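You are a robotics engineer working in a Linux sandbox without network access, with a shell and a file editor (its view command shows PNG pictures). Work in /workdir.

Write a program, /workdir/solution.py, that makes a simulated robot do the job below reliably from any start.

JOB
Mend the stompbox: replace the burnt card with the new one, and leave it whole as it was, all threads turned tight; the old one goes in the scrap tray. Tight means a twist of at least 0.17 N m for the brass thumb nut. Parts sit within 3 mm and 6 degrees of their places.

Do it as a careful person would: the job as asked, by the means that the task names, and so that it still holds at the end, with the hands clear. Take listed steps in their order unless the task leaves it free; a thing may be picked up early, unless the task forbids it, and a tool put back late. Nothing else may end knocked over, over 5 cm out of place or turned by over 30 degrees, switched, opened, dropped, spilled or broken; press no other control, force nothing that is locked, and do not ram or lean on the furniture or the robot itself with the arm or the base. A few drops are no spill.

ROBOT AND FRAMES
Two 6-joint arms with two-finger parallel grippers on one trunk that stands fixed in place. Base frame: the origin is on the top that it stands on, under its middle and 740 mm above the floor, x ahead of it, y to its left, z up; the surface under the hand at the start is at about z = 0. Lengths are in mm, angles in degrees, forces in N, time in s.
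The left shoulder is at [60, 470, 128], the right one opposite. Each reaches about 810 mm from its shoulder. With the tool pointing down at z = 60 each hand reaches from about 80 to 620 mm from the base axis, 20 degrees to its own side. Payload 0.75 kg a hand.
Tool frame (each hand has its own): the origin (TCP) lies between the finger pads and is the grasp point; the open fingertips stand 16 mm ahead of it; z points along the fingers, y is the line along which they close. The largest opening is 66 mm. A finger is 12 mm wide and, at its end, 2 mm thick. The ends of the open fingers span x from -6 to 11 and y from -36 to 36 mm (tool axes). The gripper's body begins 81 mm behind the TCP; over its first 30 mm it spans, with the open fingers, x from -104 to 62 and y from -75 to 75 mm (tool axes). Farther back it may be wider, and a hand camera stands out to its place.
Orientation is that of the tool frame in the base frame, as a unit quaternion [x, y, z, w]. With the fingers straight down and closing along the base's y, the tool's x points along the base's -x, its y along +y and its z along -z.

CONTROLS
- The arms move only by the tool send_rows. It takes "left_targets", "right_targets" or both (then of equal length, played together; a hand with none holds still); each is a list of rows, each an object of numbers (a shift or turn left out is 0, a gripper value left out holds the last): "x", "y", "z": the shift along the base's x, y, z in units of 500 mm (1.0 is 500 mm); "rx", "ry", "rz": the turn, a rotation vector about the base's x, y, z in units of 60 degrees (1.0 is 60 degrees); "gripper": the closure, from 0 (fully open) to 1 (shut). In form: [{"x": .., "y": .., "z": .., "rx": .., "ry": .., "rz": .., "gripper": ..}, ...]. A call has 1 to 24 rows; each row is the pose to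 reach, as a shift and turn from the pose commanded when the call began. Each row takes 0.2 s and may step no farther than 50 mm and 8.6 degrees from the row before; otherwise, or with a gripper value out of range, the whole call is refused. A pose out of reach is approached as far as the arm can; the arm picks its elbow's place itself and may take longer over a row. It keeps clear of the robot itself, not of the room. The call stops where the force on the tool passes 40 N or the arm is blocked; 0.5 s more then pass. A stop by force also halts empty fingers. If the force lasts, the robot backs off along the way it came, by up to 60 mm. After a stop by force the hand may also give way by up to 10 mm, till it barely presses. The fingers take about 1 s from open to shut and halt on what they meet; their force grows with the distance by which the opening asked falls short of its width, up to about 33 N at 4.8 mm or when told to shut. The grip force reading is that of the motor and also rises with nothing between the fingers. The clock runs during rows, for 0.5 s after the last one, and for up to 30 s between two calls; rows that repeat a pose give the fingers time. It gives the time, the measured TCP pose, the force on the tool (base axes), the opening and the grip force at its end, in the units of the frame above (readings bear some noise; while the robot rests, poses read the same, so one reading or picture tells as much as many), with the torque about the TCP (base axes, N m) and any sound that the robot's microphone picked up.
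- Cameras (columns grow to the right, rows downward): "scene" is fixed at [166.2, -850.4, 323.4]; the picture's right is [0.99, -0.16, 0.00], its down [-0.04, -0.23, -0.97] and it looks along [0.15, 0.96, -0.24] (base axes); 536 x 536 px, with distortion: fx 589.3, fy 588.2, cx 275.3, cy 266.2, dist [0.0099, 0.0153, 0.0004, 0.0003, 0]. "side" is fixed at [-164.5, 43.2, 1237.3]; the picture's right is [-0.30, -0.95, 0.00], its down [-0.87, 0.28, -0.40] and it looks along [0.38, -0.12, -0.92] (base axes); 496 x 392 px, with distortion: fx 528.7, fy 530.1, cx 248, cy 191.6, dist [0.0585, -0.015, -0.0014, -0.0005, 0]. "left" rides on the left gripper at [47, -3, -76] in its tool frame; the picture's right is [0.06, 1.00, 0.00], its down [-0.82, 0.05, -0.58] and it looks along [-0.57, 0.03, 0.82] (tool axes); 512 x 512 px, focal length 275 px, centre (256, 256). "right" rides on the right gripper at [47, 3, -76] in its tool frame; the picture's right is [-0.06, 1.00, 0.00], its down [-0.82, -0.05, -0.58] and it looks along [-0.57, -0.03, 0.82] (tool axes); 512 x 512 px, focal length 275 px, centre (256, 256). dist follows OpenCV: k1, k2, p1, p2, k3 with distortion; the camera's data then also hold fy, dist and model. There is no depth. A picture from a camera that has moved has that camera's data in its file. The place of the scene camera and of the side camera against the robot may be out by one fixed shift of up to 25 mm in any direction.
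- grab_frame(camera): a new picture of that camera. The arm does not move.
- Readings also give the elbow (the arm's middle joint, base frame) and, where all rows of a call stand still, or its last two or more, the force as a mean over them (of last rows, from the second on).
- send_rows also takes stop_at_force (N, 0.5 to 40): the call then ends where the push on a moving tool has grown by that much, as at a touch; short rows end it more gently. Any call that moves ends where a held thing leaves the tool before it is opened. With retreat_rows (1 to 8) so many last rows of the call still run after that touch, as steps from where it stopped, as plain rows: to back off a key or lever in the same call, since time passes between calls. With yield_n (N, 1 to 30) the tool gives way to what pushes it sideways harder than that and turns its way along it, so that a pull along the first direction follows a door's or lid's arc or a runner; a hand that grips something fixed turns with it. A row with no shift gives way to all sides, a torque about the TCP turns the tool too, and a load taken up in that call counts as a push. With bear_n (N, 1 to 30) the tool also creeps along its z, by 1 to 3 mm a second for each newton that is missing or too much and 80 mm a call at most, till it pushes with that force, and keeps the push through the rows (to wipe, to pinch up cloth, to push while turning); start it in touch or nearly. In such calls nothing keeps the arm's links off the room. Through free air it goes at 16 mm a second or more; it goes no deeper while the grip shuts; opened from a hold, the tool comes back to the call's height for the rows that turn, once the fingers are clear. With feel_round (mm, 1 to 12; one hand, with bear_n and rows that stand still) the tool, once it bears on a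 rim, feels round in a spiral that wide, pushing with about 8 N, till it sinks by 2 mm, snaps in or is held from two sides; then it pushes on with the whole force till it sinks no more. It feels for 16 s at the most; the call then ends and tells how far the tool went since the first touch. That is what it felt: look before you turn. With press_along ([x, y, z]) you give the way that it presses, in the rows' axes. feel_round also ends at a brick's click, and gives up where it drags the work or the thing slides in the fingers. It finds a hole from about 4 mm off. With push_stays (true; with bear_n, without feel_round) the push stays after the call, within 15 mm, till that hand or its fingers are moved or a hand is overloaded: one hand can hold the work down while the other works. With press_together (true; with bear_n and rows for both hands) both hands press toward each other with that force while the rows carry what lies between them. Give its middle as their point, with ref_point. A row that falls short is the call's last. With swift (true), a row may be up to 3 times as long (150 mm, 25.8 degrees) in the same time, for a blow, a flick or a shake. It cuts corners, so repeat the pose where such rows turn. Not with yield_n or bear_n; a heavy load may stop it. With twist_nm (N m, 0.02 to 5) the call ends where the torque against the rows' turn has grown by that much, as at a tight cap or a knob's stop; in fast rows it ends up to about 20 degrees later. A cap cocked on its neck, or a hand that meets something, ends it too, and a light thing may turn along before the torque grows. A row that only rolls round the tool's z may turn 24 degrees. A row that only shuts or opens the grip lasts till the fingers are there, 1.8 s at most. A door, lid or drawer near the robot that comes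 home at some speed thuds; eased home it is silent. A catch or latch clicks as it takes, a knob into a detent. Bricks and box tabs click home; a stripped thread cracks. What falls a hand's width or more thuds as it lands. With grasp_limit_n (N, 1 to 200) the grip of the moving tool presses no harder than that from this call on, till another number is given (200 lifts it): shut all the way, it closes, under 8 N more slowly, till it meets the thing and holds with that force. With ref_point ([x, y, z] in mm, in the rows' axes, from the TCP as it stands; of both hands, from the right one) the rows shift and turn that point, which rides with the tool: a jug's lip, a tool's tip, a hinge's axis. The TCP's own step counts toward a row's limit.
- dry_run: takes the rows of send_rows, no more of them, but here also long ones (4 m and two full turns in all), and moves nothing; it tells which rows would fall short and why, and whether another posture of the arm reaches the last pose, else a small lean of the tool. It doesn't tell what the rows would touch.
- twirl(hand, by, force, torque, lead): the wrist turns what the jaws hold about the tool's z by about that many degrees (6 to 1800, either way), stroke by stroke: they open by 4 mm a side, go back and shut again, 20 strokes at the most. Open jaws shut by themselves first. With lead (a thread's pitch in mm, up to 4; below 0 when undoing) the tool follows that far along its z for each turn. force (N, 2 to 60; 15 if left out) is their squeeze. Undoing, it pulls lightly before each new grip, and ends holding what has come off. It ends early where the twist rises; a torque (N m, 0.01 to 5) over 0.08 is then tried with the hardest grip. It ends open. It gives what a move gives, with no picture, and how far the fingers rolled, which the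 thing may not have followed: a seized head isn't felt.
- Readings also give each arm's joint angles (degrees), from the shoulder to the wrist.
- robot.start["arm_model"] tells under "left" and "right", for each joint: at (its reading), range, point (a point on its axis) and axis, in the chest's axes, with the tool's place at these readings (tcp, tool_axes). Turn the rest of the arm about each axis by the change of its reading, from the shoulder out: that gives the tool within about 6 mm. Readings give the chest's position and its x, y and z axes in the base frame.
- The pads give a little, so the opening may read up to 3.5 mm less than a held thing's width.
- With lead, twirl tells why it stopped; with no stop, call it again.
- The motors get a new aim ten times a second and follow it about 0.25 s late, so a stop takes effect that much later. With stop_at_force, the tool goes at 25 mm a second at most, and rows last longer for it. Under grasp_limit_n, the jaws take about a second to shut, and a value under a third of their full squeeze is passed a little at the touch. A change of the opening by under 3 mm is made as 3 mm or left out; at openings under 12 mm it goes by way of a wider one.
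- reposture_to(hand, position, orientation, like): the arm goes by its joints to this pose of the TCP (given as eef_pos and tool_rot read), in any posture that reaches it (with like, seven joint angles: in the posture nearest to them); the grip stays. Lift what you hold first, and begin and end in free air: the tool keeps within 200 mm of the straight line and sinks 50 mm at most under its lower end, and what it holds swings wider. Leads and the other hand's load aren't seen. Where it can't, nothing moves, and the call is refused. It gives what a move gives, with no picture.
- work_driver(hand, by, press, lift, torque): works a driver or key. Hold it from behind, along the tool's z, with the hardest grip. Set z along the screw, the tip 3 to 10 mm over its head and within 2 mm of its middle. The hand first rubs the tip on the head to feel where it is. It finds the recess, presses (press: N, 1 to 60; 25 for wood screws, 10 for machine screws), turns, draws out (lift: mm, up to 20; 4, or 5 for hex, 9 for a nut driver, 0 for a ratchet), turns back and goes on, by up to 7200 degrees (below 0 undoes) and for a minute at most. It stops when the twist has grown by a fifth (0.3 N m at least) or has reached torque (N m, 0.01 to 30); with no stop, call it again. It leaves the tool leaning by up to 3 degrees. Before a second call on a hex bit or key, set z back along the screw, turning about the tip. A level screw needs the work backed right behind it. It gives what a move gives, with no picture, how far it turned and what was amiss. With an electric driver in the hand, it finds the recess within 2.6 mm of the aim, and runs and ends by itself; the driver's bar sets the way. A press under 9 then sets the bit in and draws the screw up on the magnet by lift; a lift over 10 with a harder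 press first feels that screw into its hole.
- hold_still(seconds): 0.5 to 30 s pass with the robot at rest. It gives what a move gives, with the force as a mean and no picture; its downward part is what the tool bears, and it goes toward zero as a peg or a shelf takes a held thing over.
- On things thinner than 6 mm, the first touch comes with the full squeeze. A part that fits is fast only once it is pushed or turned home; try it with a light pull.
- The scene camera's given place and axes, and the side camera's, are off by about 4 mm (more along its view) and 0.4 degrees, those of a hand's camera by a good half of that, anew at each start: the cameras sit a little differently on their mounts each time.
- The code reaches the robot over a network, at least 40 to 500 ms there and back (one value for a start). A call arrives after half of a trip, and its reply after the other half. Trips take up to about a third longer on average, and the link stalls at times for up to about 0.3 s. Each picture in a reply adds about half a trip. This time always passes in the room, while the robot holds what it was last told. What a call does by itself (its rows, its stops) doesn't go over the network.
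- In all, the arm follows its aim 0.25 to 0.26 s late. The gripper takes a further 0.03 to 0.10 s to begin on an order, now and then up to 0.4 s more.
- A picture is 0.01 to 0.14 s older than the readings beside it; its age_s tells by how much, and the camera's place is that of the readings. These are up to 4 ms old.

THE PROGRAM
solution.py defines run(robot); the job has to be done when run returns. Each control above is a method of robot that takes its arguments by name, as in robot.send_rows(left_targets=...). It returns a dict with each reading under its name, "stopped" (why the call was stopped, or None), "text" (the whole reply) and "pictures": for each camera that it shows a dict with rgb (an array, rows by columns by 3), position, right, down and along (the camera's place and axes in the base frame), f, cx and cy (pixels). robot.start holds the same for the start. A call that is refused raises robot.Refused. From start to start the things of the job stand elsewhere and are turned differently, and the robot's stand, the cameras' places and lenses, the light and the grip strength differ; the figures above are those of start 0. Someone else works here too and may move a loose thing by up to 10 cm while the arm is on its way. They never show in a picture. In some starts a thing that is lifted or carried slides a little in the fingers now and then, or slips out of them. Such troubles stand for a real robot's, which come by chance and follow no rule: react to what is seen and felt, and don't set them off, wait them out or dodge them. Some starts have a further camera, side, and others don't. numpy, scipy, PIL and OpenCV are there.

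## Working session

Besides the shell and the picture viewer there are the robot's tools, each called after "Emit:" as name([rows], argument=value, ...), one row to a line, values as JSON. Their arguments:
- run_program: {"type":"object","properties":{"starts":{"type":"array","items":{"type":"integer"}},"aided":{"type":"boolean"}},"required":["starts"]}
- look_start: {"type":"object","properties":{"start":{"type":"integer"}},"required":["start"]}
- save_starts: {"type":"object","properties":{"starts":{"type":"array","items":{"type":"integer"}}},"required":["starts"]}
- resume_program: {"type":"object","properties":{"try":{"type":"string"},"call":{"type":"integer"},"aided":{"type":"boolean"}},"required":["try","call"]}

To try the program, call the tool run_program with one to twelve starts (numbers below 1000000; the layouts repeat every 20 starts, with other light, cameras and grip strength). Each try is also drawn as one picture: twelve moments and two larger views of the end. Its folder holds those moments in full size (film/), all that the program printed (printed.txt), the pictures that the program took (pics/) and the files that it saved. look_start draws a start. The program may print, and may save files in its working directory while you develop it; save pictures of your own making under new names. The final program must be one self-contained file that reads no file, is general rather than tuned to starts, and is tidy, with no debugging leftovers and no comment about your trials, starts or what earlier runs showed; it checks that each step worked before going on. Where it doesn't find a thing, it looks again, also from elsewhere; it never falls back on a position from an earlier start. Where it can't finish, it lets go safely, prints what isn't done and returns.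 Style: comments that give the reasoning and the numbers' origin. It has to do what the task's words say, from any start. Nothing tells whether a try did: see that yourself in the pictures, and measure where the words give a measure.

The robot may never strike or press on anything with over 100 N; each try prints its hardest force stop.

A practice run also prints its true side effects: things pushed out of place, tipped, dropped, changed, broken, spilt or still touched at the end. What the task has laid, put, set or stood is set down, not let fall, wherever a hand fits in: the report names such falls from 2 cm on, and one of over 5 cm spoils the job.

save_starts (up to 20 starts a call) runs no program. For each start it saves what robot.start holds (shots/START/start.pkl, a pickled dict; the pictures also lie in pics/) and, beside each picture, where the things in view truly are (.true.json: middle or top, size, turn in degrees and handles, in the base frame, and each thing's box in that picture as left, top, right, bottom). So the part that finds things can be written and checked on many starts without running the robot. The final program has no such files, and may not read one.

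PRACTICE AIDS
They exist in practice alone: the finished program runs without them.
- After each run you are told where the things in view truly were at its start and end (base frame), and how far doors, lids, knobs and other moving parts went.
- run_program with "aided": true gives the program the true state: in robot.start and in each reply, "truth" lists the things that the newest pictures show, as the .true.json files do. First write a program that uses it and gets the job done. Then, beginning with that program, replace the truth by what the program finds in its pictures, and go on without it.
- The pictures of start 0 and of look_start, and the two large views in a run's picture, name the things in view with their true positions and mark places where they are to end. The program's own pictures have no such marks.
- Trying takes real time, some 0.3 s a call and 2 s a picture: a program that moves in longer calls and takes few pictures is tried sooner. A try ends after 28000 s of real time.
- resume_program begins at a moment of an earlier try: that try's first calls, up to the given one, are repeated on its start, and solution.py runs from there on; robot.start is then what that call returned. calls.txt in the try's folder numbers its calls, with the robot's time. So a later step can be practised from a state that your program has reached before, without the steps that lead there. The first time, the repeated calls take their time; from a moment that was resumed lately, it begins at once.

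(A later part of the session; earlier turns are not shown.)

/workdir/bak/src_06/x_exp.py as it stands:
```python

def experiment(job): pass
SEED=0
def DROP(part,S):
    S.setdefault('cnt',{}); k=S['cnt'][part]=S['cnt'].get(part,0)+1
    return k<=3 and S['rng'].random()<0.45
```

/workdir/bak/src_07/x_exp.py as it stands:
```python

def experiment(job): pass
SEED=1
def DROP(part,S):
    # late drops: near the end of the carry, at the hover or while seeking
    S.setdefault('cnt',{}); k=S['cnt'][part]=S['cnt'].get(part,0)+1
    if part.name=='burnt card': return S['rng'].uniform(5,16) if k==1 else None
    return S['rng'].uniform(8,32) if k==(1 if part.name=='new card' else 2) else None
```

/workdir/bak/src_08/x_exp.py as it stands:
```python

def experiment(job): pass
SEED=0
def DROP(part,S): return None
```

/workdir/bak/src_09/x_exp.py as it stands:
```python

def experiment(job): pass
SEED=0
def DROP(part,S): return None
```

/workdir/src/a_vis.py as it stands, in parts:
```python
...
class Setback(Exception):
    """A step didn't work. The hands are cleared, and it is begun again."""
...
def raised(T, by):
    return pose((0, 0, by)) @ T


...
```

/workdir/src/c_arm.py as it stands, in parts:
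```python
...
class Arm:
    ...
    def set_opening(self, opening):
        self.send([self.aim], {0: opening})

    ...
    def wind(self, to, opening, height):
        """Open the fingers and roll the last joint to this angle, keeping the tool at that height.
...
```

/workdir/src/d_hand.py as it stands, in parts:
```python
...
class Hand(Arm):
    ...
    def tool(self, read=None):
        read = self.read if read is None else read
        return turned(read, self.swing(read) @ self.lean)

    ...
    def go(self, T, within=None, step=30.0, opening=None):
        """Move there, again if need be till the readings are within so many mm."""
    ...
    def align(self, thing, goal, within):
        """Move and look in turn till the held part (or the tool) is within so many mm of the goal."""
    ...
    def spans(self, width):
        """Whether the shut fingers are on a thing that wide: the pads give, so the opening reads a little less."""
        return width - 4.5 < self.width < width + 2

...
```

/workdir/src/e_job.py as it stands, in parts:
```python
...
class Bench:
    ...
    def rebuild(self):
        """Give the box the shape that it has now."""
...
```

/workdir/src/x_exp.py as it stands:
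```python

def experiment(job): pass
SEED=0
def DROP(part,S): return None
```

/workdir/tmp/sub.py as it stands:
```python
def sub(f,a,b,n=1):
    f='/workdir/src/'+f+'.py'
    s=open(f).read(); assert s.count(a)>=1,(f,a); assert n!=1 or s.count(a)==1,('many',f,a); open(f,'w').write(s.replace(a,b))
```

```bash
cd /workdir && sed -n 1,125p runs/046_start107/log.txt | cut -c1-230
```

```text
1 settled  [331.9 325.9 246.6] f [-1.3, 0.0, -1.3] tq -0.04 w 66.0 0.0 q6 27.7 lag 0.09  
1 left mount [-0.17 -0.23  5.56] 1.96
2 settled  [350.4 -30.1 218.1] f [-0.2, 0.0, 0.1] tq 0.03 w 66.0 0.0 q6 55.9 lag 0.08  
2 right mount [4.51 1.03 0.7 ] 1.67
5 left mount [-0.17 -0.23  5.56] 1.96
5   #0 NOT FOUND stompbox 230 None
7 left mount [-0.17 -0.23  5.56] 1.96
7   #1 l saw stompbox 0.97 241 at [182.57  49.84   3.11] -61.9 moved [ -7.43 -70.16   3.11 -61.9 ] lean [0. 0.] spare 138
9 left mount [-0.17 -0.23  5.56] 1.96
9   #2 l saw new card 0.98 232 at [270.01 249.31   7.98] -88.1 moved [ -9.99 129.31  -1.02 -88.06] lean [-1.55  1.64] spare 102
12 right mount [4.49 1.16 0.64] 1.95
12 tray score 0.97
12   #3 r saw scrap tray 0.00 0 at [ 262. -198.   -0.] -56.0 moved [-18. -78.   0. -56.] lean [0. 0.] spare 96
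12 ===== find the box, the new card and the tray t=32
12 grip left 0.0 cost 0
15   #4 l saw stompbox 0.95 544 at [170.92  56.44   0.77] -62.8 moved [-2.61 -1.23 -0.31 -0.88] lean [-1.69  2.39] spare 194
17   #5 l saw stompbox 0.95 532 at [170.67  56.41   0.59] -62.9 moved [-0.13 -0.56 -0.11 -0.08] lean [-1.55  2.39] spare 201
17    align [-0.93  0.33 -0.97  0.01 -0.16 -0.3 ]
20   #6 l saw stompbox 0.95 484 at [170.28  56.27   0.64] -63.1 moved [ 0.06 -0.51  0.13 -0.21] lean [-1.51  2.45] spare 213
20    align [-0.02 -0.15 -0.25  0.06 -0.39 -0.4 ]
23   #7 l saw stompbox 0.89 446 at [169.79  56.1    0.69] -63.2 moved [ 0.09 -0.5   0.14 -0.1 ] lean [-1.54  2.55] spare 220
23    align [-0.62 -0.12 -0.29  0.09 -0.09 -0.21]
24    wind 0.2
26    stroke  [174.6 120.9  73. ] f [0.7, 0.9, -0.5] tq 0.09 w 23.5 33.4 q6 149.5 lag 0.36  
27    wind 0.3
29    stroke  [174.4 120.6  74.1] f [0.8, 0.6, 0.1] tq 0.06 w 23.5 32.5 q6 150.0 lag 0.40  
30    wind 0.9
32    stroke  [174.6 120.6  74.5] f [0.8, -1.5, 2.6] tq 0.10 w 23.5 32.5 q6 150.3 lag 0.14  
33    wind 1.0
35    stroke  [173.9 119.8  75.1] f [0.6, 0.6, 1.2] tq 0.12 w 23.3 32.9 q6 149.4 lag 0.73  
36    wind 1.1
38    stroke  [174.3 120.2  75.6] f [-0.4, 1.0, 2.0] tq 0.12 w 23.5 32.1 q6 150.0 lag 0.73  
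39    wind 1.2
41    stroke  [174.3 120.3  76.2] f [-1.9, 6.3, 2.7] tq 0.11 w 23.5 32.6 q6 150.3 lag 0.40  
42    wind 1.0
44    stroke  [174.1 120.2  76.1] f [0.1, -1.7, 5.8] tq 0.19 w 23.5 32.9 q6 149.8 lag 0.62  
45    wind 0.6
47    stroke  [174.4 120.3  75.9] f [0.2, 1.6, 4.4] tq 0.16 w 23.5 33.3 q6 150.0 lag 0.65  
48 hold thumb nut 23.5
49 SHORT stopped in row 6 (left hand): the held thing left the tool; the commanded pose is now the measured one {}
50 settled  [173.8 120.   88.6] f [-0.7, 0.4, -1.3] tq -0.04 w 0.0 23.8 q6 149.9 lag 0.00  
51 SETBACK the thumb nut slipped out of the fingers
55   #8 l saw stompbox 0.96 308 at [172.73  57.82   0.06] -62.2 moved [-0.14  3.42 -0.59  1.02] lean [-1.56  2.6 ] spare 156
55   #8 coarse thumb nut 0.52 [176.44 121.93  60.19] tilt 14
57   #9 l saw stompbox 0.95 531 at [172.2   55.18   0.48] -62.6 moved [ 2.08 -0.41  0.24 -0.4 ] lean [-1.9   2.55] spare 167
57   #9 l saw spares board 0.97 140 at [271.58 247.18   5.52] -89.3 moved [ 4.78  3.61 -3.51 -1.2 ] lean [-1.92  2.46] spare 167
57   #9 l saw new card 0.80 213 at [271.25 248.57   6.52] -89.2 moved [ 3.38  3.33 -2.51 -1.16] lean [-1.89  3.14] spare 167
59   #10 l saw stompbox 0.78 357 at [168.87  57.85  -0.1 ] -62.6 moved [-4.13 -1.61 -0.65 -0.08] lean [-2.15  3.09] spare 207
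61   #11 l saw stompbox 0.89 453 at [170.51  54.94   0.28] -62.5 moved [ 1.79 -0.55 -0.23  0.1 ] lean [-1.81  2.57] spare 191
61   #11 close thumb nut 0.44 [175.67 119.15  57.78] tilt 18 ([np.float64(1.0), np.float64(1.0), np.float64(1.0)], [np.False_, np.False_, np.False_])
61   stray at [175.59 119.77  49.43] tilt 0 room -31 reach 369
61   truth  [151.41 123.19 149.55] f [1.4, -4.4, 0.1] tq 0.05 w 66.0 0.1 q6 76.4 lag 0.22  brass thu 178,131,61/-172/0 brass thu 236,35,55/-59/0
61 grip left 0.0 cost 0
63   #12 l saw stompbox 0.90 532 at [169.78  55.77   0.68] -62.7 moved [-0.97  0.45  0.39 -0.16] lean [-2.08  2.55] spare 194
65   #13 l saw stompbox 0.91 501 at [170.14  55.77   0.76] -62.8 moved [-0.28 -0.5   0.09 -0.07] lean [-1.7   2.42] spare 201
65    align [-0.49  0.07 -0.93 -0.04 -0.06 -0.34]
67   #14 l saw stompbox 0.90 463 at [169.87  55.68   0.64] -63.0 moved [-0.05 -0.42 -0.09 -0.2 ] lean [-1.63  2.43] spare 213
67    align [ 0.17 -0.69 -0.48 -0.03 -0.09 -0.27]
71   #15 l saw stompbox 0.83 410 at [169.74  55.88   0.58] -63.0 moved [-0.1  -0.09  0.06 -0.07] lean [-1.6   2.52] spare 220
71    align [-0.1  -0.06 -0.54  0.06 -0.09 -0.24]
72    wind -0.1
74 SHORT stopped in row 7 (left hand): the held thing left the tool; the commanded pose is now the measured one {}
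75 settled  [182.1 126.3  72.4] f [-0.1, -0.2, -0.6] tq 0.05 w 0.0 25.8 q6 -44.6 lag 0.05  
75    stroke  [182.1 126.3  72.4] f [-0.1, -0.2, -0.6] tq 0.05 w 0.0 25.8 q6 -44.6 lag 0.05  
75 RECENTRE [7.6 5.5]
82   #16 LOST TRACK stompbox 0.19 90
82   #16 NOT FOUND stompbox 30 None
82 SETBACK the stompbox was lost from sight
83 grip left 0.0 cost 0
86   #17 NOT FOUND stompbox 45 None
88   #18 l saw stompbox 0.91 290 at [183.99  17.86   0.38] -64.1 moved [40.41 -4.53 -0.17 -1.04] lean [-1.62  2.57] spare 84
90   #19 l saw stompbox 0.92 518 at [179.97  15.39   0.76] -64.8 moved [-0.   -3.12  0.15 -0.77] lean [-1.96  2.41] spare 159
92   #20 l saw stompbox 0.91 508 at [180.28  15.29   0.67] -64.9 moved [ 0.09 -0.29 -0.01 -0.07] lean [-1.73  2.39] spare 164
92    align [-0.54 -0.82 -0.88 -0.03 -0.04 -0.39]
95   #21 l saw stompbox 0.91 455 at [180.06  15.33   0.57] -65.1 moved [-0.09 -0.27 -0.06 -0.17] lean [-1.69  2.41] spare 172
95    align [-0.61  0.19 -0.61 -0.24 -0.16 -0.14]
100   #22 l saw stompbox 0.84 412 at [179.77  15.29   0.68] -65.2 moved [ 0.08 -0.36  0.24 -0.09] lean [-1.65  2.52] spare 180
100    align [-0.75  0.12  0.23  0.12 -0.07 -0.12]
101    wind 0.1
103    stroke  [187.   80.3  72.2] f [0.0, -2.8, -0.9] tq 0.09 w 23.8 32.8 q6 149.4 lag 0.75  
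104    wind 0.1
106    stroke  [187.1  80.5  72.7] f [1.0, -2.2, 0.1] tq 0.13 w 23.6 33.6 q6 150.1 lag 0.67  
107    wind -0.0
109    stroke  [186.9  80.4  72.9] f [0.6, -3.9, 1.2] tq 0.10 w 23.5 33.3 q6 150.0 lag 0.64  
110    wind -0.2
112    stroke  [187.1  80.5  73.2] f [-0.6, 0.4, 0.4] tq 0.10 w 23.5 33.2 q6 150.2 lag 0.39  
113    wind -0.3
115    stroke  [187.3  79.9  73.3] f [1.0, 0.9, -0.5] tq 0.04 w 23.3 33.2 q6 150.0 lag 0.36  
116    wind -0.6
118    stroke  [187.3  80.8  73.4] f [0.2, 3.2, 0.1] tq 0.06 w 23.5 34.0 q6 150.2 lag 0.21  
119    wind -0.9
121    stroke  [187.1  79.9  73.4] f [0.3, 0.6, -0.7] tq 0.04 w 23.3 33.3 q6 149.9 lag 0.34  
122    wind -1.2
124    stroke  [186.9  80.6  73.4] f [-0.1, 5.0, 0.4] tq 0.11 w 23.3 32.7 q6 150.1 lag 0.24  
125 hold thumb nut 23.3
126 park tilt 0.16364571300219247 50 left 2.8647896519947273e-08
126 free place thumb nut [150. 150.] -65 worth 798 in box [-134.71   29.55]
126 carry [(0, 98), (np.int64(6), 98), (np.int64(6), 86), (np.int64(9), 86), (np.int64(9), 62), (np.int64(10), 62), (np.int64(10), 50)] 10
134   #23 held thumb nut 1.00 38 moved [-0.47 -0.55  0.   -0.01  0.01 -0.  ] at [ 0.28  0.08 19.85] sd [0.17 0.18 0.07 0.69 0.69 0.01]
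136    lower [ 0.    1.   -1.24] behind 3.5
137    lower [-0.3   0.1   0.82] behind 3.5
138    lower [-1.1   1.2  -0.12] behind 3.5
139    lower [ 0.   -0.3   0.44] behind 3.5
140    lower [-0.7 -0.9  0.3] behind 3.5
141    lower [-0.3  -1.2   2.06] behind 3.5
142    lower [-0.3  -1.4   3.62] behind 3.5
146   #24 l saw thumb nut 0.88 82 at [150.75 146.84   3.19] -65.5 moved [ 1.42 -0.92  2.74 -0.  ] lean [-1.67  2.56] spare 259
146 ===== take off the first nut t=339
146 grip right 0.0 cost 0
150   #25 r saw stompbox 0.96 588 at [198.99  14.19  -6.92] -57.5 moved [ 9.12 17.01 -7.56  7.67] lean [0. 0.] spare 85
152   #26 r saw stompbox 0.96 571 at [192.78  19.73  -2.2 ] -57.5 moved [ 1.06  0.3   0.87 -0.03] lean [ 3.7  -1.37] spare 71
152    align [-0.23  0.72  1.99  0.05 -0.39  0.38]
155   #27 r saw stompbox 0.96 518 at [192.33  19.85  -1.7 ] -57.3 moved [-0.02 -0.16  0.31  0.26] lean [ 3.88 -1.4 ] spare 79
155    align [-0.15  0.53 -0.15 -0.05 -0.1   0.23]
158   #28 r saw stompbox 0.96 484 at [191.7   19.4   -1.65] -57.1 moved [ 0.03 -0.72  0.03  0.15] lean [ 3.9  -1.37] spare 83
158    align [-0.66  0.32 -1.24  0.11 -0.04  0.16]
159    wind -0.5
161    stroke  [249.4 -10.5  71.7] f [0.6, 2.0, 1.1] tq 0.13 w 23.6 33.1 q6 -149.4 lag -0.47  
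162    wind 0.2
164    stroke  [251.7  -9.2  72.2] f [-0.6, -4.1, 0.0] tq 0.11 w 23.5 32.3 q6 -150.1 lag -0.40  
165    wind 0.4
167    stroke  [252.7  -9.1  72.9] f [0.8, 1.6, -0.1] tq 0.11 w 23.3 33.2 q6 -150.2 lag -0.20  
168    wind 0.7
170    stroke  [252.9  -9.2  73.2] f [0.2, -0.6, -0.3] tq 0.11 w 23.3 32.3 q6 -150.0 lag -0.18  
171    wind 0.5
```

```bash
cd /workdir && python tmp/calls.py 046_start107 "range(70,84)" | cut -c1-330; cat tmp/calls.py; cat tmp/boxmv.py; ls runs/046_start107/pics | head -30
```

```text
70 send l 4 [-0.0, 0.0, 0.0, 0.0, 0.0, 0.0] 177.4 [174.0, 120.7, 72.4] [72.8, 7.1, 0.0, 112.0, -1.9, 58.2, 100.9] 36.0 {"left joints allow a turn about the tool's z of": [270.0, -70.0]}
72 send l 14 [0.0, 0.0, 0.0, -5.0, 6.0, 109.0] 181.6 [174.5, 120.8, 72.5] [72.8, 7.1, 0.0, 112.0, -2.1, 58.2, -149.5] 36.0 {"left joints allow a turn about the tool's z of": [20.0, -320.0]}
73 send l 1 [0.0, 0.0, 0.0, 0.0, 0.0, 0.0] 183.0 [174.6, 120.6, 72.8] [72.7, 7.1, 0.0, 112.1, -2.0, 58.1, -150.0] 23.3 {"left joints allow a turn about the tool's z of": [20.0, -320.0]}
74 send l 16 [0.0, 0.0, 0.0, 3.0, -3.0, -60.0] 185.5 [182.0, 126.3, 72.3] [71.8, 7.1, 0.0, 112.2, -2.8, 58.8, -44.4] 0.0 {"left joints allow a turn about the tool's z of": [130.0, -220.0], 'stopped in row 7 (left hand)': 'the held thing left the tool; the commanded pose is now the measured one'}
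75 repo l 1 [0, 0, 0, 0, 0, 0] 186.6 [182.1, 126.3, 72.4] [71.8, 7.1, 0.0, 112.2, -2.8, 58.8, -44.4] 0.0 {}
76 send l 1 [0.0, 0.0, 0.0, 0.0, 0.0, 0.0] 188.1 [186.6, 126.7, 72.5] [71.1, 7.1, 0.0, 112.2, -3.0, 58.5, -44.5] 35.9 {"left joints allow a turn about the tool's z of": [130.0, -220.0]}
77 send l 24 [-9.0, -9.0, 0.0, -8.0, 8.0, 145.0] 193.9 [168.2, 122.6, 72.6] [73.3, 6.9, 0.0, 112.3, -1.3, 58.9, 100.6] 34.9 {"left joints allow a turn about the tool's z of": [270.0, -70.0]}
78 send l 1 [1.0, 3.0, -0.0, 0.0, -0.0, -0.0] 194.9 [168.2, 122.5, 72.5] [73.3, 6.9, 0.0, 112.3, -1.3, 58.8, 100.7] 34.9 {"left joints allow a turn about the tool's z of": [270.0, -70.0]}
79 send l 4 [3.0, -0.0, 0.0, -0.0, -0.0, 0.0] 196.5 [168.6, 122.6, 72.6] [73.3, 6.9, 0.0, 112.3, -1.5, 58.8, 100.7] 34.7 {"left joints allow a turn about the tool's z of": [270.0, -70.0]}
80 send l 4 [-0.0, 0.0, -0.0, -0.0, -0.0, 0.0] 198.1 [169.2, 122.2, 72.6] [73.3, 6.9, 0.0, 112.3, -1.5, 58.7, 100.6] 34.9 {"left joints allow a turn about the tool's z of": [270.0, -70.0]}
81 send l 4 [0.0, -0.0, 0.0, 0.0, 0.0, -0.0] 199.7 [169.3, 122.1, 72.5] [73.3, 7.0, 0.0, 112.3, -1.5, 58.7, 100.6] 34.7 {"left joints allow a turn about the tool's z of": [270.0, -70.0]}
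83 send l 1 [0.0, 0.0, 0.0, 0.0, 0.0, 0.0] 202.5 [171.8, 122.3, 72.6] [73.0, 6.9, 0.0, 112.3, -1.6, 58.5, 100.6] 47.9 {"left joints allow a turn about the tool's z of": [270.0, -70.0]}
import pickle,sys,numpy as np
c=pickle.load(open(f'runs/{sys.argv[1]}/calls.pkl','rb'))
for i in eval(sys.argv[2]):
    n,kw,r=c[i]
    if n=='grab_frame': continue
    s='left' if 'left_targets' in kw or kw.get('hand')=='left' else 'right'
    rows=kw.get(s+'_targets',[{}]); row=rows[-1]
    print(i,n[:4],s[0],len(rows),np.round(np.array([row.get(k,0) for k in ('x','y','z','rx','ry','rz')])*([500]*3+[60]*3)).tolist(),r['t'],r[s+'_eef_pos'],r[s+'_joint angles'],r[s+'_grip_width'],{k:v for k,v in r.items() if not k.startswith(('left_','right_','chest','stops so')) and k not in('t','text','stopped','truth','pictures')})
import pickle,sys,numpy as np
d='/workdir/runs/'+sys.argv[1]
c=pickle.load(open(d+'/calls.pkl','rb')); L=open(d+'/log.txt').read().split('\n')
last=None; lk=0
for k,x in enumerate(c):
    for t in x[2].get('truth',[]):
        if t['name']==(sys.argv[2] if len(sys.argv)>2 else 'stompbox') and 'centre' in t:
            p=np.r_[t['centre'][:2],t['yaw']]
            if last is None or np.abs(p-last).max()>=2:
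                ctx=[l for l in L if l.split() and l.split()[0].isdigit() and k-1<=int(l.split()[0])<=k+2]
                print(k,p,(ctx[0][:90] if ctx else '')); last=p
000_left.json
000_left.png
000_right.json
000_right.png
000_scene.json
000_scene.png
000_side.json
000_side.png
006_left.json
006_left.png
009_left.json
009_left.png
012_left.json
012_left.png
016_right.json
016_right.png
020_left.json
020_left.png
023_left.json
023_left.png
026_left.json
026_left.png
030_left.json
030_left.png
075_left.json
075_left.png
077_left.json
077_left.png
080_left.json
080_left.png
```

```bash
cd /workdir && sed -n '/^10[5-9] \|^11[0-9] \|^1[2-7][0-9] /p' runs/046_start117/log.txt | cut -c1-200; python tmp/calls.py 046_start117 "range(142,156)" | cut -c1-330
```

```text
106    stroke  [253.9 -12.2  78.3] f [-1.3, -3.5, 0.4] tq 0.11 w 23.3 33.4 q6 -149.9 lag -0.42  
107    wind 1.3
109    stroke  [253.3 -12.7  78.6] f [-1.2, -1.2, 3.3] tq 0.13 w 23.3 32.5 q6 -150.2 lag -0.26  
110    wind 1.4
112    stroke  [253.8 -12.1  78.7] f [-1.2, -1.9, 1.8] tq 0.14 w 23.3 33.4 q6 -149.8 lag -0.45  
113 hold thumb nut 23.3
114 SHORT stopped in row 7 (right hand): the held thing left the tool; the commanded pose is now the measured one {}
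115 settled  [253.1 -12.4  90.9] f [-0.7, -2.3, -1.4] tq 0.01 w 0.0 24.1 q6 -149.8 lag 0.03  
116 SETBACK the thumb nut slipped out of the fingers
121   #15 coarse thumb nut 0.48 [252.8  -12.53  69.32] tilt 55
123   #16 r saw stompbox 0.76 353 at [189.86  -3.1    1.86] -39.0 moved [ 1.18  0.34 -0.87 -0.18] lean [-1.61 -2.19] spare 72
125   #17 r saw stompbox 0.88 529 at [188.45  -3.42   2.6 ] -38.9 moved [-1.19 -0.13  0.78  0.12] lean [-1.61 -1.85] spare 37
127   #18 r saw stompbox 0.94 476 at [187.99  -4.98   2.62] -38.9 moved [ 0.98 -0.36 -0.37 -0.03] lean [-1.36 -1.5 ] spare 61
127   #18 close thumb nut 0.44 [252.43 -14.46  67.99] tilt 50 ([np.float64(0.8947368421052632), np.float64(0.918918918918919), np.float64(0.9459459459459459)], [np.False_, np.False_, np.False_])
127   stray at [253.96 -14.05  59.  ] tilt 0 room -28 reach 496
127   truth  [229.31 -11.63 160.77] f [1.5, 2.6, 0.3] tq -0.01 w 66.0 0.0 q6 69.1 lag 0.02  brass thu 130,151,9/-172/0 brass thu 248,-6,61/-158/0
127 grip right 0.0 cost -0
129   #19 r saw stompbox 0.89 525 at [188.82  -4.18   2.84] -39.0 moved [-0.18  0.48  0.37 -0.04] lean [-1.53 -1.68] spare 64
131   #20 r saw stompbox 0.89 494 at [188.93  -3.5    2.85] -39.0 moved [-0.08 -0.28  0.12 -0.05] lean [-1.53 -2.07] spare 67
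131    align [-0.25 -1.06  0.6   0.25 -0.04 -0.08]
134   #21 r saw stompbox 0.92 449 at [188.86  -3.24   2.8 ] -39.0 moved [-0.25  0.13 -0.03  0.  ] lean [-1.55 -2.08] spare 76
134    align [-0.17 -0.26  0.58  0.15  0.15 -0.01]
139   #22 r saw stompbox 0.84 400 at [188.76  -3.05   2.71] -39.0 moved [-0.26 -0.   -0.02  0.02] lean [-1.61 -2.12] spare 80
139    align [-0.86 -0.87 -0.62 -0.15  0.17 -0.02]
141   #23 r saw stompbox 0.85 400 at [188.74  -3.01   2.63] -39.0 moved [-0.05 -0.07 -0.03 -0.01] lean [-1.63 -2.18] spare 80
141    align [-0.81 -0.85 -0.78 -0.17  0.21 -0.04]
143   #24 r saw stompbox 0.84 395 at [188.78  -3.04   2.67] -39.0 moved [ 0.04 -0.06  0.08  0.01] lean [-1.65 -2.23] spare 80
143    align [-0.63  0.04 -0.94  0.1   0.18 -0.04]
144    wind 0.6
146 SHORT stopped in row 6 (right hand): the held thing left the tool; the commanded pose is now the measured one {}
147 settled  [237.9  -7.1  75.9] f [1.9, 5.1, 0.7] tq -0.02 w 0.0 26.2 q6 49.8 lag -0.12  
147    stroke  [237.9  -7.1  75.9] f [1.9, 5.1, 0.7] tq -0.02 w 0.0 26.2 q6 49.8 lag -0.12  
147 RECENTRE [-15.2   4.6]
153   #25 LOST TRACK stompbox 0.14 56
153   #25 r saw stompbox 0.83 384 at [200.56  -2.76   2.4 ] -33.3 moved [ 8.97  7.63 -0.26  5.7 ] lean [-1.66 -2.23] spare 79
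153    align [28.26  1.39 -2.07 -0.38 -0.41  4.32]
158   #26 LOST TRACK stompbox 0.16 74
158   #26 NOT FOUND stompbox 30 None
158 SETBACK the stompbox was lost from sight
159 grip right 0.0 cost -0
162   #27 r saw stompbox 0.85 488 at [209.7    1.63   2.37] -27.7 moved [5.14 7.95 0.15 5.59] lean [-1.83 -2.73] spare 50
164   #28 r saw stompbox 0.84 472 at [208.44   1.05   2.77] -27.9 moved [-0.17 -0.57  0.04 -0.23] lean [-1.52 -2.52] spare 44
164    align [ 0.13 -1.61  1.85  0.19 -0.23 -0.24]
166   #29 r saw stompbox 0.86 434 at [208.13   1.     2.88] -28.0 moved [-0.21 -0.03  0.05 -0.02] lean [-1.5  -2.44] spare 52
166    align [-0.8  -1.53 -1.55 -0.27  0.29 -0.15]
168   #30 r saw stompbox 0.86 428 at [208.33   0.9    2.87] -27.9 moved [0.16 0.03 0.01 0.  ] lean [-1.54 -2.43] spare 52
168    align [-0.27 -0.29 -1.68  0.08  0.15 -0.01]
172   #31 r saw stompbox 0.82 391 at [208.12   0.8    2.81] -27.9 moved [-0.19 -0.18 -0.04  0.06] lean [-1.57 -2.42] spare 56
172    align [-0.44 -0.9  -0.4   0.21  0.04  0.11]
173    wind 0.7
175    stroke  [274.1   4.9  75.6] f [-1.3, -2.6, 0.9] tq 0.10 w 23.8 32.6 q6 -149.5 lag -0.74  
176    wind 0.8
178    stroke  [273.5   4.6  76.3] f [-1.8, -3.0, -0.1] tq 0.11 w 23.9 32.5 q6 -150.5 lag -0.20  
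179    wind 0.0
142 send r 4 [-0.0, -0.0, -0.0, -0.0, 0.0, -0.0] 303.0 [253.2, -13.3, 75.2] [66.5, 32.8, 0.0, 71.3, 1.5, 78.1, 15.0] 36.0 {"right joints allow a turn about the tool's z of": [160.0, -190.0]}
144 send r 9 [0.0, 0.0, 0.0, -4.0, 1.0, -135.0] 305.6 [253.1, -11.7, 75.7] [66.5, 32.8, 0.0, 71.2, 1.8, 77.8, 149.5] 36.0 {"right joints allow a turn about the tool's z of": [20.0, -320.0]}
145 send r 1 [0.0, 0.0, 0.0, 0.0, 0.0, 0.0] 306.8 [253.1, -11.7, 75.7] [66.5, 32.8, 0.0, 71.2, 1.8, 77.8, 149.7] 23.3 {"right joints allow a turn about the tool's z of": [20.0, -320.0]}
146 send r 16 [0.0, 0.0, 0.0, -2.0, 0.0, -60.0] 309.0 [237.7, -8.0, 75.9] [67.9, 32.8, 0.0, 71.2, 2.7, 78.5, 49.8] 0.0 {"right joints allow a turn about the tool's z of": [120.0, -220.0], 'stopped in row 6 (right hand)': 'the held thing left the tool; the commanded pose is now the measured one'}
147 repo r 1 [0, 0, 0, 0, 0, 0] 309.8 [237.9, -7.1, 75.9] [67.9, 32.8, 0.0, 71.2, 2.7, 78.3, 49.9] 0.0 {}
148 send r 1 [0.0, 0.0, 0.0, 0.0, 0.0, 0.0] 311.4 [235.2, -4.8, 76.1] [68.2, 32.8, 0.0, 71.2, 2.9, 77.9, 49.9] 36.0 {"right joints allow a turn about the tool's z of": [120.0, -220.0]}
149 send r 9 [16.0, -5.0, -1.0, 1.0, -1.0, 34.0] 313.8 [236.4, -8.1, 76.8] [68.2, 32.9, 0.0, 70.8, 2.2, 79.2, 15.5] 35.6 {"right joints allow a turn about the tool's z of": [160.0, -190.0]}
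150 send r 5 [2.0, -1.0, -0.0, 0.0, -0.0, -0.0] 315.4 [236.7, -8.2, 76.8] [68.2, 32.9, 0.0, 70.8, 2.2, 79.2, 15.0] 35.6 {"right joints allow a turn about the tool's z of": [160.0, -190.0]}
151 send r 5 [-0.0, -0.0, -0.0, 0.0, -0.0, 0.0] 317.0 [236.6, -8.1, 76.7] [68.2, 32.9, 0.0, 70.9, 2.2, 79.0, 15.2] 35.5 {"right joints allow a turn about the tool's z of": [160.0, -190.0]}
152 send r 5 [-0.0, -0.0, -0.0, 0.0, -0.0, -0.0] 318.6 [237.7, -7.4, 77.0] [68.1, 32.9, 0.0, 70.9, 2.2, 78.8, 15.2] 35.6 {"right joints allow a turn about the tool's z of": [160.0, -190.0]}
154 send r 6 [13.0, 7.0, 0.0, -0.0, 0.0, 6.0] 320.9 [269.9, -6.8, 73.2] [65.0, 36.2, 0.0, 65.8, 1.5, 80.9, 8.2] 36.0 {"right joints allow a turn about the tool's z of": [160.0, -180.0]}
155 send r 4 [-1.0, 0.0, 0.0, 0.0, 0.0, 0.0] 322.3 [269.6, -5.0, 74.2] [65.1, 36.1, 0.0, 65.9, 1.5, 80.5, 8.2] 36.0 {"right joints allow a turn about the tool's z of": [160.0, -180.0]}
```

```bash
cd /workdir && grep -l "left the tool" runs/04[1-6]*/log.txt | while read f; do grep -A2 "left the tool" $f | grep -c " stroke " | xargs echo $f; done | grep -v " 0$"; grep -c RECENTRE runs/04[1-6]*/log.txt | grep -v ":0"; cp -r src bak/src_10
PYTHONPATH=tmp python - <<'EOF'
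from sub import sub
sub('e_mend','''    def pinch(self, hand, nut):
        """Shut the fingers on a nut that ought to be on its stud."""
        hand.set_opening(0)
        if not hand.spans(25):
            self.fitted.remove(nut)
            self.rebuild()
            nut.pose, nut.astray = self.box.pose @ self.seats[nut], True
            raise Setback("the thumb nut isn't on its stud")

    def strokes(self, hand, angle, heights):
''','''    def check_pinch(self, hand, nut):
        if not hand.spans(25):
            self.fitted.remove(nut)
            self.rebuild()
            nut.pose, nut.astray = self.box.pose @ self.seats[nut], True
            raise Setback("the thumb nut isn't between the fingers")

    def pinch(self, hand, nut):
        """Shut the fingers on a nut that ought to be on its stud."""
        hand.set_opening(0)
        self.check_pinch(hand, nut)

    def strokes(self, hand, nut, angle, heights):
''')
sub('e_mend','''                hand.set_opening(36)
                hand.align(self.box, centred, 1.1)
            hand.wind(angle, 36, height)
            start = hand.read
            yield stroke
''','''                hand.set_opening(66)
                hand.align(self.box, centred, 1.1)
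            hand.wind(angle, 36, height)
            start = hand.read
            yield stroke
            self.check_pinch(hand, nut)
''')
sub('e_mend','self.strokes(hand, 150,','self.strokes(hand, nut, 150,')
sub('e_mend','self.strokes(hand, -150,','self.strokes(hand, nut, -150,')
sub('e_mend','''        elif hand.tool()[2, 3] < 100:
            hand.set_opening(min(hand.width + 14, 66))
''','''        elif hand.tool()[2, 3] < 100:
            # Fingers that have shut on nothing may stand beside what they lost, and would push it by opening.
            if hand.width < 1.5:
                hand.go(raised(hand.tool(), 25), step=5)
            hand.set_opening(min(hand.width + 14, 66))
''')
EOF
grep -n "def strokes" -A20 src/e_mend.py; grep -h -A1 "left the tool" runs/04[1-6]*/log.txt | grep settled | awk '{for(i=1;i<=NF;i++) if($i=="w") print $(i+1), $3,$4,$5}' | sort -n | tr '\n' ';'
```

```text
runs/045_start99/log.txt 1
runs/046_start107/log.txt 1
runs/046_start117/log.txt 1
runs/041_start61/log.txt:1
runs/041_start69/log.txt:2
runs/043_start72/log.txt:1
runs/043_start74/log.txt:1
runs/043_start75/log.txt:1
runs/043_start78/log.txt:2
runs/043_start80/log.txt:1
runs/044_start86/log.txt:2
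runs/044_start87/log.txt:2
runs/044_start88/log.txt:4
runs/044_start89/log.txt:1
runs/044_start92/log.txt:1
runs/045_start96/log.txt:1
runs/045_start99/log.txt:1
runs/046_start105/log.txt:1
runs/046_start106/log.txt:3
runs/046_start107/log.txt:3
runs/046_start108/log.txt:3
runs/046_start110/log.txt:1
runs/046_start114/log.txt:2
runs/046_start116/log.txt:1
runs/046_start117/log.txt:1
30:    def strokes(self, hand, nut, angle, heights):
31-        """Count the strokes on a nut, one for each height, and wind the open hand back to this angle before each.
32-
33-        A hand that is off the nut's axis drags the box round, and more so with each stroke. The tool is then
34-        pulled aside by more than the 3 mm that friction explains, and has to be lined up again.
35-        """
36-        centred, start = inv(self.box.pose) @ hand.tool(), hand.read
37-        for stroke, height in enumerate(heights):
38-            if norm(between(start, hand.read)[:2]) > 3.5:
39-                say('RECENTRE', between(start, hand.read)[:2])  #D
40-                hand.set_opening(66)
41-                hand.align(self.box, centred, 1.1)
42-            hand.wind(angle, 36, height)
43-            start = hand.read
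44-            yield stroke
45-            self.check_pinch(hand, nut)
46-
47-    # ------------------------------------------------------------ taking apart
48-
49-    def take_off_nut(self, nut):
50-        if nut not in self.fitted:
0.0 [118.6 153.7 68.8];0.0 [130.8 155.2 60.4];0.0 [136.9 134.7 61.4];0.0 [173.8 120. 88.6];0.0 [182.1 126.3 72.4];0.0 [184.7 -1.5 93.5];0.0 [185.4 -0.2 99.9];0.0 [206.7 33. 111.7];0.0 [213. 102. 87.6];0.0 [220.4 5.1 102.1];0.0 [237.9 -7.1 75.9];0.0 [253.1 -12.4 90.9];0.0 [276.2 -86. 72.4];0.0 [285.7 -91. 86.1];0.0 [287.8 -59.1 101.1];0.0 [297.6 -69.9 71.8];0.0 [303. 53.6 101.5];0.0 [320.3 -62.7 61.7];0.0 [345.3 -46.6 42.9];0.0 [365.6 41.3 101.9];0.0 [367.8 39.8 101.1];0.0 [374. 59.7 97.8];0.0 [381.5 119.8 83.8];
```

```bash
cd /workdir && ./build.sh dev && python -c "import ast;ast.parse(open('solution.py').read())" && cat build.sh
```

```text
1923 solution.py
#!/bin/bash
# build.sh final | build.sh dev [RUN CALL]
cd /workdir
if [ "$1" = final ]; then cat src/[a-e]_*.py | grep -v '#D$' > solution.py
else cat src/[a-e]_*.py src/x_exp.py src/z_dev.py > solution.py
  if [ -n "$2" ]; then echo "REPLAY=('$2',$3)" >> solution.py; else echo "REPLAY=()" >> solution.py; fi
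fi
python -m py_compile solution.py && wc -l solution.py
```

Emit:
run_program(starts=[99,107,117,88], aided=true)

```text
start 99: the program ran to its end; ended at 1215 s after 653 calls; force stops 0; side effects: none; picture: runs/047_start99/film.png
truly, at the start (base frame, mm): stompbox middle [270.0, -26.0, 29.0], turned -105.0 degrees; stompbox cover middle [302.0, -35.0, 28.0], turned -105.0 degrees; new card middle [312.0, 208.0, 22.0], turned -118.0 degrees; brass thumb nut middle [316.0, 19.0, 55.0], turned -105.0 degrees; brass thumb nut middle [287.0, -89.0, 55.0], turned -105.0 degrees; scrap tray top [285.0, -206.0, 4.0], turned -92.0 degrees; scrap tray middle [285.0, -206.0, 13.0], turned -92.0 degrees; spares board middle [302.0, 214.0, 8.0], turned -118.0 degrees; stompbox leaflet middle [565.0, -8.0, 133.0], turned -89.0 degrees; red synth plug middle [270.0, 455.0, 7.0], turned -90.0 degrees; red synth lead middle [386.0, 468.0, 2.0]; red synth plug middle [270.0, 480.0, 7.0], turned -90.0 degrees; blue synth lead middle [386.0, -468.0, 2.0]; yellow synth plug middle [270.0, 502.0, 7.0], turned -90.0 degrees
truly, at the end (base frame, mm): stompbox middle [267.0, -23.0, 29.0], turned -105.0 degrees; stompbox cover middle [299.0, -31.0, 28.0], turned -105.0 degrees; new card middle [299.0, -32.0, 22.0], turned -105.0 degrees; brass thumb nut middle [314.0, 22.0, 55.0], turned 8.0 degrees; brass thumb nut middle [285.0, -86.0, 55.0], turned 95.0 degrees; burnt card middle [283.0, -205.0, 17.0], turned -92.0 degrees; scrap tray top [285.0, -206.0, 4.0], turned -92.0 degrees; blue synth plug middle [270.0, -456.0, 7.0], turned -90.0 degrees; red synth plug middle [270.0, 455.0, 7.0], turned -90.0 degrees; scrap tray middle [285.0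, -206.0, 13.0], turned -92.0 degrees; spares board middle [302.0, 214.0, 8.0], turned -118.0 degrees; blue synth plug middle [270.0, -481.0, 7.0], turned -90.0 degrees; red synth plug middle [270.0, 480.0, 7.0], turned -90.0 degrees; green synth plug middle [270.0, -502.0, 7.0], turned -90.0 degrees; yellow synth plug middle [270.0, 502.0, 7.0], turned -90.0 degrees; green synth plug middle [270.0, -527.0, 7.0], turned -90.0 degrees
Setback: the thumb nut slipped out of the fingers.
The stompbox is mended.

start 107: the program ran to its end; ended at 1084 s after 554 calls; force stops 0; side effects: none; picture: runs/047_start107/film.png
truly, at the start (base frame, mm): stompbox middle [179.0, 66.0, 29.0], turned -59.0 degrees; stompbox cover middle [207.0, 83.0, 28.0], turned -59.0 degrees; new card middle [263.0, 258.0, 22.0], turned -85.0 degrees; brass thumb nut middle [178.0, 131.0, 55.0], turned -59.0 degrees; brass thumb nut middle [236.0, 35.0, 55.0], turned -59.0 degrees; scrap tray top [242.0, -181.0, 4.0], turned -57.0 degrees; stompbox leaflet middle [521.0, 32.0, 133.0], turned -94.0 degrees; spares board middle [251.0, 257.0, 8.0], turned -85.0 degrees; scrap tray middle [242.0, -181.0, 13.0], turned -57.0 degrees; red synth lead middle [336.0, 518.0, 2.0]; red synth plug middle [220.0, 506.0, 7.0], turned -90.0 degrees; red synth plug middle [220.0, 530.0, 7.0], turned -90.0 degrees; yellow synth lead middle [336.0, 565.0, 2.0]; yellow synth plug middle [220.0, 552.0, 7.0], turned -90.0 degrees; yellow synth plug middle [220.0, 577.0, 7.0], turned -90.0 degrees; purple synth lead middle [336.0, 611.0, 2.0]
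truly, at the end (base frame, mm): stompbox middle [176.0, 61.0, 29.0], turned -59.0 degrees; stompbox cover middle [204.0, 77.0, 28.0], turned -58.0 degrees; new card middle [204.0, 78.0, 22.0], turned -58.0 degrees; brass thumb nut middle [175.0, 126.0, 55.0], turned 146.0 degrees; brass thumb nut middle [233.0, 30.0, 55.0], turned 149.0 degrees; burnt card middle [245.0, -181.0, 17.0], turned -57.0 degrees; scrap tray top [242.0, -181.0, 4.0], turned -57.0 degrees; blue synth plug middle [220.0, -405.0, 7.0], turned -90.0 degrees; spares board middle [251.0, 257.0, 8.0], turned -85.0 degrees; blue synth plug middle [220.0, -431.0, 7.0], turned -90.0 degrees; green synth plug middle [220.0, -451.0, 7.0], turned -90.0 degrees; scrap tray middle [242.0, -181.0, 13.0], turned -57.0 degrees; green synth plug middle [220.0, -477.0, 7.0], turned -90.0 degrees; red synth plug middle [220.0, 506.0, 7.0], turned -90.0 degrees; blue synth lead middle [336.0, -418.0, 2.0]; white synth plug middle [220.0, -497.0, 7.0], turned -90.0 degrees
The stompbox is mended.

start 117: the program ran to its end; ended at 945 s after 547 calls; force stops 0; side effects: none; picture: runs/047_start117/film.png
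truly, at the start (base frame, mm): stompbox middle [184.0, 3.0, 29.0], turned -38.0 degrees; stompbox cover middle [204.0, 29.0, 28.0], turned -38.0 degrees; new card middle [297.0, 223.0, 22.0], turned -97.0 degrees; brass thumb nut middle [160.0, 64.0, 55.0], turned -38.0 degrees; brass thumb nut middle [248.0, -6.0, 55.0], turned -38.0 degrees; scrap tray top [294.0, -209.0, 4.0], turned -93.0 degrees; spares board middle [286.0, 224.0, 8.0], turned -97.0 degrees; scrap tray middle [294.0, -209.0, 13.0], turned -93.0 degrees; stompbox leaflet middle [561.0, -31.0, 133.0], turned -105.0 degrees; red synth plug middle [270.0, 455.0, 7.0], turned -90.0 degrees; red synth lead middle [386.0, 468.0, 2.0]; red synth plug middle [270.0, 480.0, 7.0], turned -90.0 degrees; yellow synth plug middle [270.0, 502.0, 7.0], turned -90.0 degrees; yellow synth lead middle [386.0, 514.0, 2.0]; yellow synth plug middle [270.0, 526.0, 7.0], turned -90.0 degrees
truly, at the end (base frame, mm): stompbox middle [180.0, -3.0, 29.0], turned -39.0 degrees; stompbox cover middle [201.0, 21.0, 28.0], turned -39.0 degrees; new card middle [201.0, 22.0, 22.0], turned -39.0 degrees; brass thumb nut middle [157.0, 57.0, 55.0], turned 168.0 degrees; brass thumb nut middle [245.0, -12.0, 55.0], turned 175.0 degrees; burnt card middle [296.0, -209.0, 17.0], turned -91.0 degrees; scrap tray top [294.0, -209.0, 4.0], turned -93.0 degrees; spares board middle [286.0, 224.0, 8.0], turned -97.0 degrees; red synth plug middle [270.0, 455.0, 7.0], turned -90.0 degrees; scrap tray middle [294.0, -209.0, 13.0], turned -93.0 degrees; blue synth plug middle [270.0, -456.0, 7.0], turned -90.0 degrees; red synth plug middle [270.0, 480.0, 7.0], turned -90.0 degrees; blue synth plug middle [270.0, -481.0, 7.0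], turned -90.0 degrees; yellow synth plug middle [270.0, 502.0, 7.0], turned -90.0 degrees; green synth plug middle [270.0, -502.0, 7.0], turned -90.0 degrees; yellow synth plug middle [270.0, 526.0, 7.0], turned -90.0 degrees
The stompbox is mended.

start 88: the program ran to its end; ended at 1178 s after 595 calls; force stops 0; side effects: none; picture: runs/047_start88/film.png
truly, at the start (base frame, mm): stompbox middle [344.0, 72.0, 29.0], turned -139.0 degrees; stompbox cover middle [366.0, 47.0, 28.0], turned -139.0 degrees; new card middle [303.0, 274.0, 22.0], turned -109.0 degrees; brass thumb nut middle [408.0, 84.0, 55.0], turned -139.0 degrees; brass thumb nut middle [323.0, 10.0, 55.0], turned -139.0 degrees; scrap tray top [292.0, -156.0, 4.0], turned -80.0 degrees; scrap tray middle [292.0, -156.0, 13.0], turned -80.0 degrees; spares board middle [292.0, 278.0, 8.0], turned -109.0 degrees; stompbox leaflet middle [573.0, 29.0, 133.0], turned -91.0 degrees; blue synth plug middle [270.0, -406.0, 7.0], turned -90.0 degrees; red synth plug middle [270.0, 505.0, 7.0], turned -90.0 degrees; blue synth lead middle [386.0, -418.0, 2.0]; red synth lead middle [386.0, 518.0, 2.0]; red synth plug middle [270.0, 530.0, 7.0], turned -90.0 degrees; yellow synth plug middle [270.0, 552.0, 7.0], turned -90.0 degrees; yellow synth lead middle [386.0, 564.0, 2.0]
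truly, at the end (base frame, mm): stompbox middle [345.0, 76.0, 29.0], turned -140.0 degrees; stompbox cover middle [367.0, 50.0, 28.0], turned -140.0 degrees; new card middle [367.0, 51.0, 22.0], turned -140.0 degrees; brass thumb nut middle [410.0, 87.0, 55.0], turned 69.0 degrees; brass thumb nut middle [324.0, 15.0, 55.0], turned 70.0 degrees; burnt card middle [296.0, -161.0, 17.0], turned -79.0 degrees; scrap tray top [292.0, -156.0, 4.0], turned -80.0 degrees; blue synth plug middle [270.0, -406.0, 7.0], turned -90.0 degrees; spares board middle [292.0, 278.0, 8.0], turned -109.0 degrees; blue synth plug middle [270.0, -431.0, 7.0], turned -90.0 degrees; green synth plug middle [270.0, -452.0, 7.0], turned -90.0 degrees; green synth plug middle [270.0, -477.0, 7.0], turned -90.0 degrees; white synth plug middle [270.0, -498.0, 7.0], turned -90.0 degrees; red synth plug middle [270.0, 505.0, 7.0], turned -90.0 degrees; scrap tray middle [292.0, -156.0, 13.0], turned -80.0 degrees; white synth plug middle [270.0, -523.0, 7.0], turned -90.0 degrees
The stompbox is mended.
```

```bash
cd /workdir && cat src/z_dev.py | sed -n 1,64p | cut -c1-220; sed -n 72,80p runs/046_start107/calls.txt | cut -c1-200
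```

```text
import pickle, os, time, traceback
np.set_printoptions(suppress=True,linewidth=220,precision=2)
LOG=[]; JL=[]; OUT=open('log.txt','w'); ROBOT=[None]
def say(*a): print(ROBOT[0].k-1,*a,file=OUT,flush=True)
def mark(t): say('=====',t,'t=%.0f'%ROBOT[0].t())
def keep(hand,picture):
    LOG.append(dict(tag='%d'%(ROBOT[0].k-1),hand=hand.side,pic=picture,w=hand.width,mount=hand.mount,tool=hand.tool(),fits=[],truth=ROBOT[0].calls[ROBOT[0].k-1][2].get('truth')))
def drawn(thing,fit,prior,frame,hand=None):
    LOG[-1]['fits'].append((thing.name,fit.T,fit.share,getattr(fit,'dbg',None),prior))
    if hand is None: say('  #%d held'%(len(LOG)-1),thing.name,'%.2f'%fit.share,fit.count,'moved',between(frame@prior,frame@fit.T),'at',(frame@fit.T)[:3,3],'sd',fit.spread)
    else:
        W=hand.tool()@hand.mount@fit.T; d=between(np.eye(4),inv(prior)@fit.T)
        say('  #%d %s saw'%(len(LOG)-1,hand.side[0]),thing.name,'%.2f'%fit.share,fit.count,'at',W[:3,3],'%.1f'%yaw_of(W),'moved',d[[0,1,2,5]],'lean',hand.lean[:2],'spare %.0f'%hand.spare(hand.read))
def rep(H,tag,names=()):
    r=H.reply; s=H.side
    say(tag,r['stopped'] or '',H.read[:3,3],'f',r[s+'_ft_force'],'tq %.2f'%(np.array(r[s+'_torque'])@H.read[:3,2]),'w',H.width,r[s+'_finger_force'],'q6 %.1f'%H.joints[5],'lag %.2f'%(H.solve(H.aim,H.joints)-H.joints)[5],{
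class Rec:
    def __init__(self,robot,replay=None,upto=0):
        self.robot=robot; self.Refused=robot.Refused
        self.calls=[('start',{},robot.start)]
        if replay: self.calls=pickle.load(open('/workdir/runs/%s/calls.pkl'%replay,'rb'))[:upto+1]
        self.start=self.calls[0][2]; self.k=1
    def t(self): return max(c[2].get('t',0) for c in self.calls[:self.k])
    def __getattr__(self,name):
        def call(**kw):
            if self.k<len(self.calls):
                n,a,r=self.calls[self.k]; self.k+=1
                assert n==name,(self.k-1,n,name)
                return r
            r=getattr(self.robot,name)(**kw)
            self.calls.append((name,kw,r)); self.k+=1
            if 'heard' in r: say('HEARD',r['heard'])
            return r
        return call
_run=run
def run(robot):
    ROBOT[0]=Rec(robot,*REPLAY); t0=time.process_time()
    try: _run(ROBOT[0])
    except Exception: say(traceback.format_exc()); print(traceback.format_exc()[-600:])
    finally:
        mark('end cpu %.0f'%(time.process_time()-t0))
        pickle.dump(JL,open('jl.pkl','wb')); pickle.dump(LOG,open('log.pkl','wb')); pickle.dump(ROBOT[0].calls,open('calls.pkl','wb'))

# artificial drops: DROP(part, nth hold) -> bool
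STATE=dict(n=0,t=None,rng=None,done=0)
_hold,_send=Hand.hold,Arm.send
def hold(self,part,width):
    _hold(self,part,width); STATE['n']+=1
    if STATE['rng'] is None: STATE['rng']=np.random.default_rng(int(abs(ROBOT[0].start['left_eef_pos'][0]*977+ROBOT[0].start['pictures']['left']['rgb'].mean()*1000))+SEED)
    STATE['t']=DROP(part,STATE); STATE['z']=self.read[2,3]; STATE['t0']=None
def send(self,aims,grips=(),**o):
    if STATE['t'] is not None and getattr(self,'part',None) is not None and not grips:
        if STATE['t0'] is None and aims[-1][2,3]>self.aim[2,3]+10: STATE['t0']=ROBOT[0].t()
        if STATE['t0'] is not None and self.read[2,3]>STATE['z']-100:
            k=max(3,int((STATE['t0']+STATE['t']-ROBOT[0].t()-0.3)/0.2))
            if k<len(aims)+2:
                k=min(k,len(aims)-1); STATE['t']=None; STATE['done']+=1
                _send(self,aims[:k+2],{k:min(self.width+10,66)}); say('DROPPED',self.part.name,'from',(self.tool()@self.grip)[:3,3])
                _send(self,[self.aim],{0:0}); self.settle(); return False
    return _send(self,aims,grips,**o)
Hand.hold,Arm.send=hold,send
def strayed(part,view,T): LOG[-1].setdefault('stray',[]).append((part.name,inv(view.pose)@T))
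72 181.6 s send_rows
73 183.0 s send_rows
74 185.5 s send_rows
75 186.6 s reposture_to
76 188.1 s send_rows
77 193.9 s send_rows
78 194.9 s send_rows
79 196.5 s send_rows
80 198.1 s send_rows
```

```bash
cd /workdir && cat src/x_exp.py && ./build.sh dev 046_start107 75
```

```text
def experiment(job): pass
SEED=0
def DROP(part,S): return None
1923 solution.py
```

Emit:
resume_program(try="runs/046_start107", call=75, aided=true)

```text
start 107: the program ran to its end; ended at 1276 s after 545 calls; force stops 0; side effects: none; picture: runs/048_start107/film.png
truly, at the start (base frame, mm): stompbox middle [179.0, 66.0, 29.0], turned -59.0 degrees; stompbox cover middle [207.0, 83.0, 28.0], turned -59.0 degrees; new card middle [263.0, 258.0, 22.0], turned -85.0 degrees; brass thumb nut middle [178.0, 131.0, 55.0], turned -59.0 degrees; brass thumb nut middle [236.0, 35.0, 55.0], turned -59.0 degrees; scrap tray top [242.0, -181.0, 4.0], turned -57.0 degrees; stompbox leaflet middle [521.0, 32.0, 133.0], turned -94.0 degrees; spares board middle [251.0, 257.0, 8.0], turned -85.0 degrees; scrap tray middle [242.0, -181.0, 13.0], turned -57.0 degrees; red synth lead middle [336.0, 518.0, 2.0]; red synth plug middle [220.0, 506.0, 7.0], turned -90.0 degrees; red synth plug middle [220.0, 530.0, 7.0], turned -90.0 degrees; yellow synth lead middle [336.0, 565.0, 2.0]; yellow synth plug middle [220.0, 552.0, 7.0], turned -90.0 degrees; yellow synth plug middle [220.0, 577.0, 7.0], turned -90.0 degrees; purple synth lead middle [336.0, 611.0, 2.0]
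truly, at the end (base frame, mm): stompbox middle [174.0, 58.0, 29.0], turned -53.0 degrees; stompbox cover middle [201.0, 77.0, 28.0], turned -53.0 degrees; new card middle [201.0, 78.0, 22.0], turned -53.0 degrees; brass thumb nut middle [167.0, 123.0, 55.0], turned -17.0 degrees; brass thumb nut middle [234.0, 34.0, 55.0], turned 152.0 degrees; burnt card middle [246.0, -182.0, 17.0], turned -57.0 degrees; scrap tray top [242.0, -181.0, 4.0], turned -57.0 degrees; blue synth plug middle [220.0, -405.0, 7.0], turned -90.0 degrees; spares board middle [251.0, 257.0, 8.0], turned -85.0 degrees; blue synth plug middle [220.0, -431.0, 7.0], turned -90.0 degrees; green synth plug middle [220.0, -451.0, 7.0], turned -90.0 degrees; scrap tray middle [242.0, -181.0, 13.0], turned -57.0 degrees; green synth plug middle [220.0, -477.0, 7.0], turned -90.0 degrees; red synth plug middle [220.0, 506.0, 7.0], turned -90.0 degrees; white synth plug middle [220.0, -497.0, 7.0], turned -90.0 degrees; blue synth lead middle [336.0, -418.0, 2.0]
Setback: the thumb nut slipped out of the fingers.
Setback: the thumb nut isn't between the fingers.
The stompbox is mended.
```

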